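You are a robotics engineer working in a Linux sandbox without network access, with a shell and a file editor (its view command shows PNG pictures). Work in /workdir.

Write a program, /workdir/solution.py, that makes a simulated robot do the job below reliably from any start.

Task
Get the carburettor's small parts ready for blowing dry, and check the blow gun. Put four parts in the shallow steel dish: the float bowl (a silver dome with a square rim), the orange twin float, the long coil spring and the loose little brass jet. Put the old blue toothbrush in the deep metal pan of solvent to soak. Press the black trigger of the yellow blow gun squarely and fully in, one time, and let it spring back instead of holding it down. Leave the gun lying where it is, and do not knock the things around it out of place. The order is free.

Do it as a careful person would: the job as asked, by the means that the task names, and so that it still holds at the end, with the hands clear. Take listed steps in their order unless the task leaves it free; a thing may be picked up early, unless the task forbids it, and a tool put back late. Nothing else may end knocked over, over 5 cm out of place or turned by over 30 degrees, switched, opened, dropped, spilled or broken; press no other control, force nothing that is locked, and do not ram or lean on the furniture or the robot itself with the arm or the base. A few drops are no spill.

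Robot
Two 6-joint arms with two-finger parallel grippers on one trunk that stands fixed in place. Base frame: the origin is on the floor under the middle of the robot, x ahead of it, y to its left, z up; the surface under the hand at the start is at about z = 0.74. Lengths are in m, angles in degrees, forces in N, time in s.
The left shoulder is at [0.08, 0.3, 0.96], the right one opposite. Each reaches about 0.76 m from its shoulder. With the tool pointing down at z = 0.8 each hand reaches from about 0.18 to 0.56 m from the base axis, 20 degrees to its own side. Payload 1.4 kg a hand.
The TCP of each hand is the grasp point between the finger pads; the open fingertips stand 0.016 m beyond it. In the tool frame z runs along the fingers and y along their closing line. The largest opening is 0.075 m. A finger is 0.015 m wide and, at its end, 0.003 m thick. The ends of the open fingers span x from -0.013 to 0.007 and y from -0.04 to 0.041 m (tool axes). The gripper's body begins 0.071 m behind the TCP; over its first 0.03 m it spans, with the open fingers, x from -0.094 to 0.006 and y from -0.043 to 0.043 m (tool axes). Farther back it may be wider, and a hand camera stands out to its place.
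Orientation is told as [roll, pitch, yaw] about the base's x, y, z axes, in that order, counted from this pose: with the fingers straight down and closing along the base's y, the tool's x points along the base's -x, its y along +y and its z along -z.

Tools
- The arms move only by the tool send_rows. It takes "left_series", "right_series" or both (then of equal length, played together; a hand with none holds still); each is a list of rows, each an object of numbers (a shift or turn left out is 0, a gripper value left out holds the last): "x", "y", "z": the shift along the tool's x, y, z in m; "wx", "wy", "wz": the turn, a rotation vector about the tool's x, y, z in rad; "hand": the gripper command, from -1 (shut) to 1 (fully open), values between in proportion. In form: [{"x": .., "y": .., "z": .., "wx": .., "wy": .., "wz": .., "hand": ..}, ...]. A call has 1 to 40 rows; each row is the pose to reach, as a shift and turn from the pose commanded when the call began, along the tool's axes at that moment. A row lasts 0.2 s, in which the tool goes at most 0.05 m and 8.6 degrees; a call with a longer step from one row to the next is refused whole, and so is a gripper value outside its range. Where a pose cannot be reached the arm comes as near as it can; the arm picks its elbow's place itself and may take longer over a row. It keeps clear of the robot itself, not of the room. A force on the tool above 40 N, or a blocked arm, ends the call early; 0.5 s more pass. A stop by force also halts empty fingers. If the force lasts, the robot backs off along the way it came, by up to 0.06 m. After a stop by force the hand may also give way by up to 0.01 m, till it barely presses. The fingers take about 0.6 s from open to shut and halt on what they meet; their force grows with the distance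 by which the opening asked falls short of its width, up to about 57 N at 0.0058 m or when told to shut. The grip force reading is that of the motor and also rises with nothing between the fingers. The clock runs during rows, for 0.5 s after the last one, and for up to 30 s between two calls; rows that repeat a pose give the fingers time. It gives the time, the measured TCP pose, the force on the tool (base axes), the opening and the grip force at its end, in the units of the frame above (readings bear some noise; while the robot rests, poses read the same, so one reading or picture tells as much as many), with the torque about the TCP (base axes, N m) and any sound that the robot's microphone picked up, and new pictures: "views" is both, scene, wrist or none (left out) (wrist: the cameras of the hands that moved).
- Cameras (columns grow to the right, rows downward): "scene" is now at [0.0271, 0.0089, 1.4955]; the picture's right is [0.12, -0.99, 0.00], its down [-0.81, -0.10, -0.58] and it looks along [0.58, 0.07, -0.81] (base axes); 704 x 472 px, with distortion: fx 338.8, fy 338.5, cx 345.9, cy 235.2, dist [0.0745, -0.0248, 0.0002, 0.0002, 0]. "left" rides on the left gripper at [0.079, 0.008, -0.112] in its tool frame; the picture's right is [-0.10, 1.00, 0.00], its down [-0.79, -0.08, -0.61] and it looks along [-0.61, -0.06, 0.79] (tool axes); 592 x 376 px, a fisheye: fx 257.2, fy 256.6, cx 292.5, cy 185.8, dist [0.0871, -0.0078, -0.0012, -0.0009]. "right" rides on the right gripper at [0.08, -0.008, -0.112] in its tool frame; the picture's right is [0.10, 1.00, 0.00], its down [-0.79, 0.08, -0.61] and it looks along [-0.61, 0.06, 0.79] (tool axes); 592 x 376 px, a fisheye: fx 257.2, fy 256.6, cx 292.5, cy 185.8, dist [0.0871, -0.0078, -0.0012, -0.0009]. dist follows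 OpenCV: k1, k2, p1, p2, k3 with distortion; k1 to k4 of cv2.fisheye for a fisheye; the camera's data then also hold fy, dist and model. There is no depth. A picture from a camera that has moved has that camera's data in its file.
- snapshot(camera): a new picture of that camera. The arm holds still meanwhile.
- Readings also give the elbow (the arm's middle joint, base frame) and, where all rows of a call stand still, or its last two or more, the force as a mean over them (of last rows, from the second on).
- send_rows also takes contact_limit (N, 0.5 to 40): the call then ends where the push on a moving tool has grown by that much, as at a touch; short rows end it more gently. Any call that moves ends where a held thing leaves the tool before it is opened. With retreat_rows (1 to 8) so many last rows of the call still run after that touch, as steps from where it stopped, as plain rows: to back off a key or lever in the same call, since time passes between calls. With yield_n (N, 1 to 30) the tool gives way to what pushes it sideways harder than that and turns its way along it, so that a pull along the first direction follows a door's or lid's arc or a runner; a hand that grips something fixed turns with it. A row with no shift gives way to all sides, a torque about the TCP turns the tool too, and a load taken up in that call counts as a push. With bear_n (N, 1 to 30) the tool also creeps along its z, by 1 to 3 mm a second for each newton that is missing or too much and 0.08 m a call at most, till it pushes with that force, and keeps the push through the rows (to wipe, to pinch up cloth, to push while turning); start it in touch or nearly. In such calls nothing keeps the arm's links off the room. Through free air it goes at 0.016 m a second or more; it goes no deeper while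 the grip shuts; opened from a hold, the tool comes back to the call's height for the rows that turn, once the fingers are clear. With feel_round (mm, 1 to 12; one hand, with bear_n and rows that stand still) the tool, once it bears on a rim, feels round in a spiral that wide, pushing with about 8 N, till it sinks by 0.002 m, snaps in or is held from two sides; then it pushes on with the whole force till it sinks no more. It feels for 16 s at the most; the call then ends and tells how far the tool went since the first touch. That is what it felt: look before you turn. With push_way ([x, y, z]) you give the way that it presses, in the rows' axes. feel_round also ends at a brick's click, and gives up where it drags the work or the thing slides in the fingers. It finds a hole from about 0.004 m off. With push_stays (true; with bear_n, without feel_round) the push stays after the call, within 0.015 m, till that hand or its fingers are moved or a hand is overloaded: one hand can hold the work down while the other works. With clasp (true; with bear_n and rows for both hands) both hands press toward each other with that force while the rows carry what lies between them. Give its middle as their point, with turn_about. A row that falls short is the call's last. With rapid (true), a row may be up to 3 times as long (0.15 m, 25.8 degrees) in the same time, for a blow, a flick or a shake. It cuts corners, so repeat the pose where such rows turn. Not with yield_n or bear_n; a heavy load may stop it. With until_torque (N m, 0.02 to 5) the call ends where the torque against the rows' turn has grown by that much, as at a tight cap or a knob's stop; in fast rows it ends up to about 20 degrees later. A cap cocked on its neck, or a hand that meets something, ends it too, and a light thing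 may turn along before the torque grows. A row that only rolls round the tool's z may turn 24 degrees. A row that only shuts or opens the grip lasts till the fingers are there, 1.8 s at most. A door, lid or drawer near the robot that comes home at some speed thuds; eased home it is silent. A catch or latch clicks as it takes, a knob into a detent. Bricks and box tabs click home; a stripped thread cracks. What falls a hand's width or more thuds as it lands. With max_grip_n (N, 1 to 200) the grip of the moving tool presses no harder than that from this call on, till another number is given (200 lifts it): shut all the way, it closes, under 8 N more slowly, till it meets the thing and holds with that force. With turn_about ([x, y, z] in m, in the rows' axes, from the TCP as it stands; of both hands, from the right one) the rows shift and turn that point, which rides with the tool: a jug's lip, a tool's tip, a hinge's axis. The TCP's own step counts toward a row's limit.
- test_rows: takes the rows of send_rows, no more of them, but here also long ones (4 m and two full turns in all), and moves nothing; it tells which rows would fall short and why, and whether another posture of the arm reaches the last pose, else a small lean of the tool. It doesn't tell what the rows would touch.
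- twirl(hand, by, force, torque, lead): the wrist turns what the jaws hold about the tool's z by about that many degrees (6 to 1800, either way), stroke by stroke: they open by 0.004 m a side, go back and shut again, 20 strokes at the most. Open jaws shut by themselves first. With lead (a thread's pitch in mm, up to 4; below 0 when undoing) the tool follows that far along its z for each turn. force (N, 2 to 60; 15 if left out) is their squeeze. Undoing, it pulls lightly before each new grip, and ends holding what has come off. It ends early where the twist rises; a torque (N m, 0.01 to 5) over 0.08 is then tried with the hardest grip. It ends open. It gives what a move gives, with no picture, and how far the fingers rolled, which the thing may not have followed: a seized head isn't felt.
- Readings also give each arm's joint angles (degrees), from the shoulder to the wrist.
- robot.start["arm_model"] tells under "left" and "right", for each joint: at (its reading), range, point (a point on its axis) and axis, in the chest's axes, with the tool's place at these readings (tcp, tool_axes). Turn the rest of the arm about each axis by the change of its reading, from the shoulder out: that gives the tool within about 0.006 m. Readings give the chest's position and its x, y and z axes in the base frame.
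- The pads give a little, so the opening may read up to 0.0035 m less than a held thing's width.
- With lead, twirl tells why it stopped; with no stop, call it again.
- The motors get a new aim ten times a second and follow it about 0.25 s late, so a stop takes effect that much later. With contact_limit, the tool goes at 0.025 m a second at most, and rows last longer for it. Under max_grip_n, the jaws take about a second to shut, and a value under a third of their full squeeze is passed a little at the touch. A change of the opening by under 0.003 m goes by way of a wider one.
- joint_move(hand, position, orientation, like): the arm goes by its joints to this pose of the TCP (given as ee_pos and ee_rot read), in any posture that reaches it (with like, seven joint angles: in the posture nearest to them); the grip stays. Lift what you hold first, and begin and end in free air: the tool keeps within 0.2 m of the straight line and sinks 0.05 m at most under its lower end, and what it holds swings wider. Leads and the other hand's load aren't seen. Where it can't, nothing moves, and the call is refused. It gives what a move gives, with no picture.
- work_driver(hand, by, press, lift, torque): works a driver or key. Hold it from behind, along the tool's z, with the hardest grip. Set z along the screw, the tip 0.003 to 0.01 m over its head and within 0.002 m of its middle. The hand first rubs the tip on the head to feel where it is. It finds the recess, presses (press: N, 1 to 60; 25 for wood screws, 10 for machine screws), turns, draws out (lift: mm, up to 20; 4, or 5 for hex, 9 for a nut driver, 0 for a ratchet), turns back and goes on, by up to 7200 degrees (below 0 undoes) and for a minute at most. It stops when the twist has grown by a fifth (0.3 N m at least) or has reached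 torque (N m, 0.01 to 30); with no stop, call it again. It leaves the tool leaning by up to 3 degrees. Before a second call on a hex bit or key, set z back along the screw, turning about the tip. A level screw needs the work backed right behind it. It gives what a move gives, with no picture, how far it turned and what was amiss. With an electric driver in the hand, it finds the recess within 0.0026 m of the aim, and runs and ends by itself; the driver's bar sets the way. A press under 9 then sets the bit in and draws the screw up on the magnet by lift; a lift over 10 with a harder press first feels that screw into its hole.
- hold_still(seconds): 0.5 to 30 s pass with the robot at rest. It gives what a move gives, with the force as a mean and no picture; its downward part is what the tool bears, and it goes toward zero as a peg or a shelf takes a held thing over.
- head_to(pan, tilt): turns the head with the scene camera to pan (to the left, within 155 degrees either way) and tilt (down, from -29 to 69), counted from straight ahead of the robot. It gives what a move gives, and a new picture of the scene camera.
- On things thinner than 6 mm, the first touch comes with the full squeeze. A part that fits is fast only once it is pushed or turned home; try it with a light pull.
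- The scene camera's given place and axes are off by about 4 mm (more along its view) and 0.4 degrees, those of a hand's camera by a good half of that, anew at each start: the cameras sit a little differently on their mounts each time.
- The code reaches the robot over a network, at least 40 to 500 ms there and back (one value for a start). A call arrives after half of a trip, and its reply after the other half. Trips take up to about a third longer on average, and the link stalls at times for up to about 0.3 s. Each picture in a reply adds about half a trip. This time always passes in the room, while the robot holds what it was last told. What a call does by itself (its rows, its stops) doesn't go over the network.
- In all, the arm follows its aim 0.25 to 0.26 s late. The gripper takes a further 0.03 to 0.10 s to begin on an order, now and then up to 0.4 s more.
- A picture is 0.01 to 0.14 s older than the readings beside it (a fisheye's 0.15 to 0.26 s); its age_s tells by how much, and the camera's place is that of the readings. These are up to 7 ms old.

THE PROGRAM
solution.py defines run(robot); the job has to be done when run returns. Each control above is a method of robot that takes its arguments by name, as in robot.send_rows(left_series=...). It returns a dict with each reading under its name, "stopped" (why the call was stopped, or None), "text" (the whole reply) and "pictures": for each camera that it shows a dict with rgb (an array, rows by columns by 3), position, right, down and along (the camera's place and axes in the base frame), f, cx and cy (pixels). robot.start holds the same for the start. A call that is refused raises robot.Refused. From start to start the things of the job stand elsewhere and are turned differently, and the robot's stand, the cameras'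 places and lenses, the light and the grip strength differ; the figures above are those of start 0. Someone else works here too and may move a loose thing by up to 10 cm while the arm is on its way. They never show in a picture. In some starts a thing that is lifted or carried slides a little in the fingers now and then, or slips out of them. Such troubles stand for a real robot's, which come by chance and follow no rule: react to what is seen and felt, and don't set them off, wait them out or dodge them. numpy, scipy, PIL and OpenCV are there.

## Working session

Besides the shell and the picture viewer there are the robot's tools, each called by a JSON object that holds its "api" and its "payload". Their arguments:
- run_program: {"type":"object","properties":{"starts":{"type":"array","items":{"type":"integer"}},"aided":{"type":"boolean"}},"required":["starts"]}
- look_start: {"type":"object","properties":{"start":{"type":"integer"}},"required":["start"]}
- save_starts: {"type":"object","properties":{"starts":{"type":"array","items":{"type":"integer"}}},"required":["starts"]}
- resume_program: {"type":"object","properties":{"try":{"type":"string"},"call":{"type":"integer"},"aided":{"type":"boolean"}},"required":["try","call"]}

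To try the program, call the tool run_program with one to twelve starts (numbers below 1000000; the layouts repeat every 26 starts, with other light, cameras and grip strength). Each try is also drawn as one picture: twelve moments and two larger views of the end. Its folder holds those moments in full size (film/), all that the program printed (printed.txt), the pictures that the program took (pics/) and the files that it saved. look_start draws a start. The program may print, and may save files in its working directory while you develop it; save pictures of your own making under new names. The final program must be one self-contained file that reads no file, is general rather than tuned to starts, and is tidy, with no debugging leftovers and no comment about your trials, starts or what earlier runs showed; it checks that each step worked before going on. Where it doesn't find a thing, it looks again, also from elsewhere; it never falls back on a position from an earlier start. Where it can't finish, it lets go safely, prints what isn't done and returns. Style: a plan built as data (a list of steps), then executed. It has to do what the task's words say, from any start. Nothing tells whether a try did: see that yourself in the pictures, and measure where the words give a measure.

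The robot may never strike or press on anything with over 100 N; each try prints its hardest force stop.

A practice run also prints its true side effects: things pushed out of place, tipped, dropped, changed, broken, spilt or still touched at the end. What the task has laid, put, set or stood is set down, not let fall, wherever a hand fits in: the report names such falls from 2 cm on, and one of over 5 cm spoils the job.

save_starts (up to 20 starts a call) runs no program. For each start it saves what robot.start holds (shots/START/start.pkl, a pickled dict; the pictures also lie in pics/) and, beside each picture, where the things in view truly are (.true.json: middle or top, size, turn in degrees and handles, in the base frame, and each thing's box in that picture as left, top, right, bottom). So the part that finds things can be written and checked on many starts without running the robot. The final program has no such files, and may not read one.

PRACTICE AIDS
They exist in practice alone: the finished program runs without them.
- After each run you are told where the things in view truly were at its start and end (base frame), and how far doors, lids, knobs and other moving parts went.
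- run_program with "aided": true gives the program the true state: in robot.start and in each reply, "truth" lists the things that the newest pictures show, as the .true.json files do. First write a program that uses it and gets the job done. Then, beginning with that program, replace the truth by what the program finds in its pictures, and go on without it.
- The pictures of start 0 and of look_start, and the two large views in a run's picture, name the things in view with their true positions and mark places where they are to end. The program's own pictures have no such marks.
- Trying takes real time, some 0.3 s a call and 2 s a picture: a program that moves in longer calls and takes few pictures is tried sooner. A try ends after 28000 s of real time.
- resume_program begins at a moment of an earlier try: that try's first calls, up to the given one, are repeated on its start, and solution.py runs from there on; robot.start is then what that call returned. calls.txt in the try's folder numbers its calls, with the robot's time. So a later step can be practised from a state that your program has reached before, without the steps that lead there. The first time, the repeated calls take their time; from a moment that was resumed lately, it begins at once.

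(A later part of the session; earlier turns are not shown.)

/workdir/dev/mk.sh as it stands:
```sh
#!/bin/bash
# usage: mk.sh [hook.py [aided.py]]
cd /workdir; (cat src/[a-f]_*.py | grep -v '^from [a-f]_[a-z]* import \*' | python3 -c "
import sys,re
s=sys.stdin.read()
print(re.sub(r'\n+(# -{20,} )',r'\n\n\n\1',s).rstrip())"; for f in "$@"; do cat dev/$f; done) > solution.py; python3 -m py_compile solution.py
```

{"api": "run_program", "payload": {"starts": [168,167,154,180], "aided": true}}

```text
start 168: the program ran to its end; ended at 254 s after 92 calls; force stops 0; side effects: none; picture: runs/029_start168/film.png
truly, at the start (base frame, m): float bowl middle [0.32, -0.18, 0.76], turned -90.0 degrees; steel parts dish middle [0.35, -0.03, 0.761], turned -90.0 degrees; twin float middle [0.48, -0.147, 0.749], turned -90.0 degrees; slide spring middle [0.24, -0.11, 0.748], turned 0.0 degrees; main jet middle [0.246, 0.08, 0.743], turned -90.0 degrees; old toothbrush middle [0.5, 0.25, 0.748], turned 0.0 degrees; wash pan middle [0.55, 0.03, 0.791], turned -90.0 degrees; blow gun trigger middle [0.314, 0.188, 0.75], turned to -0.0 degrees (shut 0.0, open 18.0); fallen leaf middle [0.155, -0.108, 0.742], turned -125.0 degrees; blow gun middle [0.3, 0.169, 0.75], turned -91.0 degrees; fallen leaf middle [0.22, -0.02, 0.742], turned 153.0 degrees; sweet wrapper middle [0.433, -0.191, 0.74], its own corners [[0.411, -0.194, 0.74], [0.449, -0.205, 0.74], [0.454, -0.188, 0.74], [0.416, -0.176, 0.74]], 100% lying open
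truly, at the end (base frame, m): float bowl middle [0.32, -0.18, 0.76], turned -90.0 degrees; steel parts dish middle [0.35, -0.03, 0.761], turned -90.0 degrees; twin float middle [0.48, -0.147, 0.749], turned -90.0 degrees; slide spring middle [0.325, -0.044, 0.762], turned 75.0 degrees; main jet middle [0.362, 0.011, 0.757], turned -173.0 degrees; old toothbrush middle [0.5, 0.25, 0.748], turned 0.0 degrees; wash pan middle [0.55, 0.03, 0.791], turned -90.0 degrees; blow gun trigger middle [0.314, 0.188, 0.75], turned to -0.0 degrees (shut 0.0, open 18.0); vice jaw middle [0.11, 0.58, 0.81], slid to 0.0 (shut 0.0, open 0.08); vice screw bar middle [0.035, 0.58, 0.786], turned to 0.0 degrees (shut 0.0, open 200.0); blow gun middle [0.3, 0.169, 0.75], turned -91.0 degrees; pebble middle [0.412, -0.203, 0.742], turned -40.0 degrees; sweet wrapper middle [0.433, -0.191, 0.74], its own corners [[0.411, -0.194, 0.74], [0.449, -0.205, 0.74], [0.454, -0.188, 0.74], [0.416, -0.176, 0.74]], 100% lying open; fallen leaf middle [0.155, -0.108, 0.741], turned -125.0 degrees
truly, parts that move: blow gun trigger turns from 0 (shut) to 18 (open) degrees: -0 at the start, -0 to -0 on the way, -0 at the end; vice jaw slides from 0 (shut) to 80 (open) mm: 0 at the start, 0 to 0 on the way, 0 at the end; vice screw bar turns from 0 (shut) to 200 (open) degrees: 0 at the start, 0 to 0 on the way, 0 at the end
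All done.

start 167: the program ran to its end; ended at 277 s after 114 calls; force stops 0; side effects: none; picture: runs/029_start167/film.png
truly, at the start (base frame, m): float bowl middle [0.32, -0.23, 0.76], turned -90.0 degrees; steel parts dish middle [0.35, -0.08, 0.761], turned -90.0 degrees; twin float middle [0.48, -0.197, 0.749], turned -90.0 degrees; slide spring middle [0.24, -0.16, 0.748], turned 0.0 degrees; main jet middle [0.246, 0.03, 0.743], turned -90.0 degrees; old toothbrush middle [0.5, 0.2, 0.748], turned 0.0 degrees; wash pan middle [0.55, -0.02, 0.791], turned -90.0 degrees; blow gun trigger middle [0.314, 0.138, 0.75], turned to -0.0 degrees (shut 0.0, open 18.0); blow gun middle [0.3, 0.119, 0.75], turned -91.0 degrees; fallen leaf middle [0.22, -0.07, 0.742], turned 153.0 degrees; fallen leaf middle [0.155, -0.158, 0.742], turned -125.0 degrees; sweet wrapper middle [0.433, -0.241, 0.74], its own corners [[0.411, -0.244, 0.74], [0.449, -0.255, 0.74], [0.454, -0.238, 0.74], [0.416, -0.226, 0.74]], 100% lying open; vice jaw middle [0.11, 0.53, 0.81], slid to 0.0 (shut 0.0, open 0.08)
truly, at the end (base frame, m): float bowl middle [0.32, -0.23, 0.76], turned -90.0 degrees; steel parts dish middle [0.375, -0.035, 0.761], turned -89.0 degrees; twin float middle [0.48, -0.197, 0.749], turned -90.0 degrees; slide spring middle [0.35, -0.049, 0.762], turned 77.0 degrees; main jet middle [0.388, 0.004, 0.757], turned 28.0 degrees; old toothbrush middle [0.5, 0.2, 0.748], turned 0.0 degrees; wash pan middle [0.55, -0.02, 0.791], turned -90.0 degrees; blow gun trigger middle [0.314, 0.138, 0.75], turned to -0.0 degrees (shut 0.0, open 18.0); vice jaw middle [0.11, 0.53, 0.81], slid to 0.0 (shut 0.0, open 0.08); vice screw bar middle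 [0.035, 0.53, 0.786], turned to 0.0 degrees (shut 0.0, open 200.0); pebble middle [0.412, -0.253, 0.742], turned -40.0 degrees; blow gun middle [0.3, 0.119, 0.75], turned -91.0 degrees; sweet wrapper middle [0.433, -0.241, 0.74], its own corners [[0.411, -0.244, 0.74], [0.449, -0.255, 0.74], [0.454, -0.238, 0.74], [0.416, -0.226, 0.74]], 100% lying open; fallen leaf middle [0.22, -0.07, 0.742], turned 153.0 degrees
truly, parts that move: blow gun trigger turns from 0 (shut) to 18 (open) degrees: -0 at the start, -0 to -0 on the way, -0 at the end; vice jaw slides from 0 (shut) to 80 (open) mm: 0 at the start, 0 to 0 on the way, 0 at the end; vice screw bar turns from 0 (shut) to 200 (open) degrees: 0 at the start, 0 to 0 on the way, 0 at the end
While trying to hide jet: the jet sits oddly in the fingers.
All done.

start 154: the program ran to its end; ended at 243 s after 98 calls; force stops 0; side effects: none; picture: runs/029_start154/film.png
truly, at the start (base frame, m): float bowl middle [0.32, -0.23, 0.76], turned -90.0 degrees; steel parts dish middle [0.35, -0.08, 0.761], turned -90.0 degrees; twin float middle [0.48, -0.197, 0.749], turned -90.0 degrees; slide spring middle [0.24, -0.16, 0.748], turned 0.0 degrees; main jet middle [0.246, 0.03, 0.743], turned -90.0 degrees; old toothbrush middle [0.5, 0.2, 0.748], turned 0.0 degrees; wash pan middle [0.55, -0.02, 0.791], turned -90.0 degrees; blow gun trigger middle [0.314, 0.138, 0.75], turned to -0.0 degrees (shut 0.0, open 18.0); blow gun middle [0.3, 0.119, 0.75], turned -91.0 degrees; vice jaw middle [0.11, 0.53, 0.81], slid to 0.0 (shut 0.0, open 0.08); sweet wrapper middle [0.433, -0.241, 0.74], its own corners [[0.411, -0.244, 0.74], [0.449, -0.255, 0.74], [0.454, -0.238, 0.74], [0.416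, -0.226, 0.74]], 100% lying open; vice screw bar middle [0.035, 0.53, 0.786], turned to 0.0 degrees (shut 0.0, open 200.0); fallen leaf middle [0.155, -0.158, 0.742], turned -125.0 degrees
truly, at the end (base frame, m): float bowl middle [0.32, -0.23, 0.76], turned -90.0 degrees; steel parts dish middle [0.351, -0.08, 0.761], turned -91.0 degrees; twin float middle [0.48, -0.197, 0.749], turned -90.0 degrees; slide spring middle [0.329, -0.091, 0.762], turned 75.0 degrees; main jet middle [0.362, -0.033, 0.757], turned -166.0 degrees; old toothbrush middle [0.5, 0.2, 0.748], turned 0.0 degrees; wash pan middle [0.55, -0.02, 0.791], turned -90.0 degrees; blow gun trigger middle [0.314, 0.138, 0.75], turned to -0.0 degrees (shut 0.0, open 18.0); vice jaw middle [0.11, 0.53, 0.81], slid to 0.0 (shut 0.0, open 0.08); vice screw bar middle [0.035, 0.53, 0.786], turned to 0.0 degrees (shut 0.0, open 200.0); pebble middle [0.412, -0.253, 0.742], turned -40.0 degrees; blow gun middle [0.3, 0.119, 0.75], turned -91.0 degrees; sweet wrapper middle [0.433, -0.241, 0.74], its own corners [[0.411, -0.244, 0.74], [0.449, -0.255, 0.74], [0.454, -0.238, 0.74], [0.416, -0.226, 0.74]], 100% lying open; fallen leaf middle [0.157, -0.154, 0.742], turned -128.0 degrees; fallen leaf middle [0.22, -0.07, 0.742], turned 153.0 degrees
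truly, parts that move: blow gun trigger turns from 0 (shut) to 18 (open) degrees: -0 at the start, -0 to -0 on the way, -0 at the end; vice jaw slides from 0 (shut) to 80 (open) mm: 0 at the start, 0 to 0 on the way, 0 at the end; vice screw bar turns from 0 (shut) to 200 (open) degrees: 0 at the start, 0 to 0 on the way, 0 at the end
While trying to put the spring: the spring is not where it was.
All done.

start 180: the program ran to its end; ended at 234 s after 98 calls; force stops 0; side effects: none; picture: runs/029_start180/film.png
truly, at the start (base frame, m): float bowl middle [0.32, -0.23, 0.76], turned -90.0 degrees; steel parts dish middle [0.35, -0.08, 0.761], turned -90.0 degrees; twin float middle [0.48, -0.197, 0.749], turned -90.0 degrees; slide spring middle [0.24, -0.16, 0.748], turned 0.0 degrees; main jet middle [0.246, 0.03, 0.743], turned -90.0 degrees; old toothbrush middle [0.5, 0.2, 0.748], turned 0.0 degrees; wash pan middle [0.55, -0.02, 0.791], turned -90.0 degrees; blow gun trigger middle [0.314, 0.138, 0.75], turned to -0.0 degrees (shut 0.0, open 18.0); blow gun middle [0.3, 0.119, 0.75], turned -91.0 degrees; fallen leaf middle [0.22, -0.07, 0.742], turned 153.0 degrees; fallen leaf middle [0.155, -0.158, 0.742], turned -125.0 degrees; sweet wrapper middle [0.433, -0.241, 0.74], its own corners [[0.411, -0.244, 0.74], [0.449, -0.255, 0.74], [0.454, -0.238, 0.74], [0.416, -0.226, 0.74]], 100% lying open; vice jaw middle [0.11, 0.53, 0.81], slid to 0.0 (shut 0.0, open 0.08); vice screw bar middle [0.035, 0.53, 0.786], turned to 0.0 degrees (shut 0.0, open 200.0)
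truly, at the end (base frame, m): float bowl middle [0.32, -0.23, 0.76], turned -90.0 degrees; steel parts dish middle [0.351, -0.081, 0.761], turned -91.0 degrees; twin float middle [0.48, -0.197, 0.749], turned -90.0 degrees; slide spring middle [0.339, -0.108, 0.762], turned 14.0 degrees; main jet middle [0.395, -0.09, 0.757], turned 46.0 degrees; old toothbrush middle [0.5, 0.2, 0.748], turned 0.0 degrees; wash pan middle [0.55, -0.02, 0.791], turned -90.0 degrees; blow gun trigger middle [0.314, 0.138, 0.75], turned to -0.0 degrees (shut 0.0, open 18.0); vice jaw middle [0.11, 0.53, 0.81], slid to 0.0 (shut 0.0, open 0.08); vice screw bar middle [0.035, 0.53, 0.786], turned to 0.0 degrees (shut 0.0, open 200.0); pebble middle [0.412, -0.253, 0.742], turned -40.0 degrees; blow gun middle [0.3, 0.119, 0.75], turned -91.0 degrees; sweet wrapper middle [0.433, -0.241, 0.74], its own corners [[0.411, -0.244, 0.74], [0.449, -0.255, 0.74], [0.454, -0.238, 0.74], [0.416, -0.226, 0.74]], 100% lying open; fallen leaf middle [0.155, -0.158, 0.741], turned -125.0 degrees; fallen leaf middle [0.22, -0.07, 0.742], turned 153.0 degrees
truly, parts that move: blow gun trigger turns from 0 (shut) to 18 (open) degrees: -0 at the start, -0 to -0 on the way, -0 at the end; vice jaw slides from 0 (shut) to 80 (open) mm: 0 at the start, 0 to 0 on the way, 0 at the end; vice screw bar turns from 0 (shut) to 200 (open) degrees: 0 at the start, 0 to 0 on the way, 0 at the end
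All done.
```

```bash
cd /workdir; cp tmp/final2.py solution.py; for d in runs/029_*; do echo $d; grep -E "^(HID|GRIP|PRINT|TRUE)|out of reach" $d/trace.txt | uniq | sed 's/ [a-z]* joints allow.*//' | cut -c1-200; done
```

```text
runs/029_start154
GRIP spring 15.5 right x25 a-0+0 l-20
TRUE steel parts dish [0.35, -0.08, 0.761] -91.0 -> [0.346, -0.087, 0.772] -92.0 16
TRUE steel parts dish [0.346, -0.087, 0.772] -92.0 -> [0.342, -0.091, 0.777] -92.0 25
TRUE steel parts dish [0.343, -0.09, 0.776] -90.0 -> [0.351, -0.08, 0.761] -91.0 0
TRUE slide spring [0.241, -0.165, 0.748] -1.0 -> [0.244, -0.162, 0.782] -1.0 3
TRUE slide spring [0.244, -0.162, 0.782] -1.0 -> [0.189, -0.179, 0.784] 9.0 5
TRUE slide spring [0.189, -0.179, 0.784] 9.0 -> [0.177, -0.18, 0.764] 9.0 4
TRUE slide spring [0.177, -0.18, 0.764] 9.0 -> [0.172, -0.179, 0.754] 9.0 4
TRUE slide spring [0.172, -0.179, 0.754] 9.0 -> [0.17, -0.179, 0.748] 9.0 2
HID spring [ 0.165 -0.177] 10 f0.0 s0.00
GRIP spring 3.1 left x8 a180+12 l30
PRINT While trying to put the spring: the spring is not where it was.
GRIP spring 4.7 right x11 a-0-12 l-10
TRUE slide spring [0.169, -0.177, 0.748] -1.0 -> [0.187, -0.175, 0.789] 0.0 1
TRUE slide spring [0.187, -0.175, 0.789] 0.0 -> [0.325, -0.085, 0.806] 75.0 5
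TRUE slide spring [0.325, -0.085, 0.806] 75.0 -> [0.328, -0.09, 0.781] 75.0 5
TRUE slide spring [0.328, -0.09, 0.781] 75.0 -> [0.329, -0.09, 0.77] 75.0 5
TRUE slide spring [0.329, -0.09, 0.77] 75.0 -> [0.33, -0.09, 0.763] 75.0 3
GRIP jet 11.6 right x5 a-0+24 l-20
TRUE main jet [0.248, 0.03, 0.743] -64.0 -> [0.247, 0.029, 0.779] -64.0 84
TRUE main jet [0.247, 0.029, 0.779] -64.0 -> [0.198, 0.007, 0.785] -86.0 85
TRUE main jet [0.198, 0.007, 0.785] -86.0 -> [0.186, 0.007, 0.763] -87.0 84
TRUE main jet [0.186, 0.007, 0.763] -87.0 -> [0.18, 0.009, 0.754] -86.0 84
TRUE main jet [0.18, 0.009, 0.754] -86.0 -> [0.172, 0.008, 0.743] -87.0 84
HID jet [0.174 0.013] 2 f0.0 s0.00
GRIP jet 1.8 left x-9 a-0+0 l-10
GRIP jet 8.4 right x5 a-0+0 l-20
TRUE main jet [0.172, 0.007, 0.743] -86.0 -> [0.189, 0.009, 0.783] -86.0 86
TRUE main jet [0.189, 0.009, 0.783] -86.0 -> [0.358, -0.03, 0.803] -166.0 86
TRUE main jet [0.358, -0.03, 0.803] -166.0 -> [0.362, -0.033, 0.776] -166.0 87
TRUE main jet [0.362, -0.033, 0.776] -166.0 -> [0.365, -0.031, 0.767] -166.0 86
TRUE main jet [0.365, -0.031, 0.767] -166.0 -> [0.363, -0.033, 0.757] -166.0 86
PRINT All done.
runs/029_start167
TRUE steel parts dish [0.35, -0.08, 0.761] -90.0 -> [0.374, -0.034, 0.761] -89.0 0
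GRIP spring 8.4 right x11 a-0+0 l-10
TRUE slide spring [0.24, -0.16, 0.748] 0.0 -> [0.242, -0.159, 0.791] 0.0 0
TRUE slide spring [0.242, -0.159, 0.791] 0.0 -> [0.196, -0.16, 0.792] -10.0 1
TRUE slide spring [0.196, -0.16, 0.792] -10.0 -> [0.177, -0.161, 0.769] -10.0 1
TRUE slide spring [0.177, -0.161, 0.769] -10.0 -> [0.175, -0.16, 0.758] -10.0 1
TRUE slide spring [0.175, -0.16, 0.758] -10.0 -> [0.172, -0.16, 0.75] -10.0 2
HID spring [ 0.179 -0.159] -10 f0.0 s0.00
GRIP spring 5.2 right x-25 a-0+12 l-10
GRIP spring 4.7 right x-11 a180+0 l-10
TRUE slide spring [0.172, -0.159, 0.751] -14.0 -> [0.187, -0.156, 0.788] -14.0 0
TRUE slide spring [0.187, -0.156, 0.788] -14.0 -> [0.323, -0.095, 0.811] 75.0 2
TRUE slide spring [0.323, -0.095, 0.811] 75.0 -> [0.347, -0.05, 0.81] 75.0 2
TRUE slide spring [0.347, -0.05, 0.81] 75.0 -> [0.348, -0.048, 0.786] 75.0 2
TRUE slide spring [0.348, -0.048, 0.786] 75.0 -> [0.347, -0.049, 0.775] 75.0 2
TRUE slide spring [0.347, -0.049, 0.775] 75.0 -> [0.348, -0.048, 0.765] 75.0 3
GRIP jet 12.6 left x-8 a180+36 l-20
PRINT While trying to hide jet: the jet sits oddly in the fingers.
GRIP jet 20.6 left x6 a-0+12 l-30
TRUE main jet [0.254, 0.02, 0.743] -87.0 -> [0.256, 0.019, 0.786] -77.0 88
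TRUE main jet [0.256, 0.019, 0.786] -77.0 -> [0.199, 0.042, 0.79] -115.0 88
TRUE main jet [0.199, 0.042, 0.79] -115.0 -> [0.183, 0.043, 0.766] -118.0 89
TRUE main jet [0.183, 0.043, 0.766] -118.0 -> [0.178, 0.043, 0.754] -103.0 89
TRUE main jet [0.178, 0.043, 0.754] -103.0 -> [0.172, 0.043, 0.743] -95.0 89
HID jet [0.177 0.042] 43 f0.0 s0.00
GRIP jet 0.7 left x0 a180+0 l30
GRIP jet 9.4 left x-5 a-0-24 l-30
TRUE main jet [0.171, 0.038, 0.744] 117.0 -> [0.206, 0.036, 0.786] 117.0 86
TRUE main jet [0.206, 0.036, 0.786] 117.0 -> [0.354, 0.022, 0.819] -56.0 112
TRUE main jet [0.354, 0.022, 0.819] -56.0 -> [0.381, 0.002, 0.803] -80.0 101
TRUE main jet [0.381, 0.002, 0.803] -80.0 -> [0.39, 0.008, 0.784] -80.0 101
TRUE main jet [0.39, 0.008, 0.784] -80.0 -> [0.39, 0.007, 0.771] -79.0 101
TRUE main jet [0.39, 0.007, 0.771] -79.0 -> [0.389, 0.006, 0.761] -79.0 101
PRINT All done.
runs/029_start168
GRIP spring 8.1 right x11 a-0-24 l-10
TRUE slide spring [0.239, -0.105, 0.748] -24.0 -> [0.238, -0.104, 0.788] -24.0 0
TRUE slide spring [0.238, -0.104, 0.788] -24.0 -> [0.196, -0.112, 0.792] -5.0 0
TRUE slide spring [0.196, -0.112, 0.792] -5.0 -> [0.182, -0.112, 0.769] -5.0 1
TRUE slide spring [0.182, -0.112, 0.769] -5.0 -> [0.178, -0.112, 0.759] -5.0 0
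TRUE slide spring [0.178, -0.112, 0.759] -5.0 -> [0.173, -0.112, 0.75] -5.0 0
HID spring [ 0.173 -0.112] -5 f0.0 s0.00
GRIP spring 3.4 left x18 a180+12 l20
GRIP spring 3.8 right x11 a-0+0 l-10
TRUE slide spring [0.173, -0.113, 0.75] -5.0 -> [0.19, -0.112, 0.788] -5.0 1
TRUE slide spring [0.19, -0.112, 0.788] -5.0 -> [0.318, -0.039, 0.811] 75.0 3
TRUE slide spring [0.318, -0.039, 0.811] 75.0 -> [0.323, -0.046, 0.784] 75.0 4
TRUE slide spring [0.323, -0.046, 0.784] 75.0 -> [0.323, -0.046, 0.775] 75.0 3
TRUE slide spring [0.323, -0.046, 0.775] 75.0 -> [0.325, -0.044, 0.764] 75.0 4
GRIP jet 10.5 left x6 a-0+12 l-30
TRUE main jet [0.245, 0.078, 0.744] -78.0 -> [0.246, 0.075, 0.784] -79.0 92
TRUE main jet [0.246, 0.075, 0.784] -79.0 -> [0.205, 0.081, 0.785] -78.0 92
TRUE main jet [0.205, 0.081, 0.785] -78.0 -> [0.184, 0.083, 0.763] -78.0 93
TRUE main jet [0.184, 0.083, 0.763] -78.0 -> [0.177, 0.081, 0.755] -77.0 93
TRUE main jet [0.177, 0.081, 0.755] -77.0 -> [0.166, 0.081, 0.744] -77.0 93
HID jet [0.164 0.078] 11 f0.0 s0.00
GRIP jet 1.5 left x-9 a-0+0 l-10
GRIP jet 9.7 left x6 a-0+0 l-30
TRUE main jet [0.164, 0.08, 0.743] -80.0 -> [0.199, 0.077, 0.785] -80.0 87
TRUE main jet [0.199, 0.077, 0.785] -80.0 -> [0.358, 0.009, 0.803] -176.0 102
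TRUE main jet [0.358, 0.009, 0.803] -176.0 -> [0.359, 0.015, 0.777] -176.0 102
TRUE main jet [0.361, 0.012, 0.774] -175.0 -> [0.361, 0.012, 0.76] -175.0 103
PRINT All done.
runs/029_start180
GRIP spring 7.8 right x11 a-0+0 l-10
TRUE slide spring [0.241, -0.163, 0.748] -1.0 -> [0.244, -0.161, 0.788] -1.0 0
TRUE slide spring [0.244, -0.161, 0.788] -1.0 -> [0.2, -0.162, 0.789] -9.0 1
TRUE slide spring [0.2, -0.162, 0.789] -9.0 -> [0.19, -0.161, 0.766] -9.0 1
TRUE slide spring [0.19, -0.161, 0.766] -9.0 -> [0.188, -0.16, 0.757] -9.0 1
TRUE slide spring [0.188, -0.16, 0.757] -9.0 -> [0.183, -0.16, 0.749] -8.0 3
HID spring [ 0.18  -0.159] -8 f0.0 s0.00
GRIP spring 3.0 left x8 a180+12 l30
GRIP spring 2.5 right x1 a180+0 l-10
TRUE slide spring [0.183, -0.16, 0.75] -11.0 -> [0.202, -0.158, 0.791] -11.0 3
TRUE slide spring [0.202, -0.158, 0.791] -11.0 -> [0.341, -0.107, 0.807] 15.0 3
TRUE slide spring [0.341, -0.107, 0.807] 15.0 -> [0.338, -0.108, 0.784] 15.0 3
TRUE slide spring [0.338, -0.108, 0.784] 15.0 -> [0.338, -0.108, 0.774] 15.0 3
TRUE slide spring [0.338, -0.108, 0.774] 15.0 -> [0.338, -0.109, 0.764] 15.0 3
GRIP jet 19.4 left x6 a-0+24 l-30
TRUE main jet [0.245, 0.028, 0.744] -74.0 -> [0.246, 0.027, 0.784] -73.0 84
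TRUE main jet [0.246, 0.027, 0.784] -73.0 -> [0.198, 0.054, 0.782] -89.0 85
TRUE main jet [0.198, 0.054, 0.782] -89.0 -> [0.181, 0.05, 0.761] -88.0 86
TRUE main jet [0.181, 0.05, 0.761] -88.0 -> [0.171, 0.05, 0.75] -88.0 85
TRUE main jet [0.171, 0.05, 0.75] -88.0 -> [0.162, 0.05, 0.743] -89.0 85
HID jet [0.164 0.054] 6 f0.0 s0.00
GRIP jet 2.4 right x-9 a-0+0 l-10
GRIP jet 7.5 right x6 a-0+0 l-30
TRUE main jet [0.159, 0.047, 0.743] -88.0 -> [0.189, 0.05, 0.784] -88.0 85
TRUE main jet [0.189, 0.05, 0.784] -88.0 -> [0.398, -0.068, 0.838] 57.0 106
TRUE main jet [0.398, -0.068, 0.838] 57.0 -> [0.391, -0.084, 0.795] 61.0 105
TRUE main jet [0.391, -0.084, 0.795] 61.0 -> [0.397, -0.088, 0.777] 59.0 104
TRUE main jet [0.397, -0.088, 0.777] 59.0 -> [0.396, -0.09, 0.766] 59.0 104
TRUE main jet [0.396, -0.09, 0.766] 59.0 -> [0.396, -0.09, 0.759] 52.0 97
PRINT All done.
```

```bash
cd /workdir; dev/mk.sh; cp solution.py tmp/final3.py; awk 'length>120' solution.py; python3 -m pyflakes solution.py 2>/dev/null; tail -5 solution.py; wc -l solution.py
```

```text
def run(robot):
    job = Job(robot)
    undone = [step.text for step in PLAN if not carry_out(job, step)]
    print(f"Not done: {'; '.join(undone)}." if undone else "All done.")
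1376 solution.py
```

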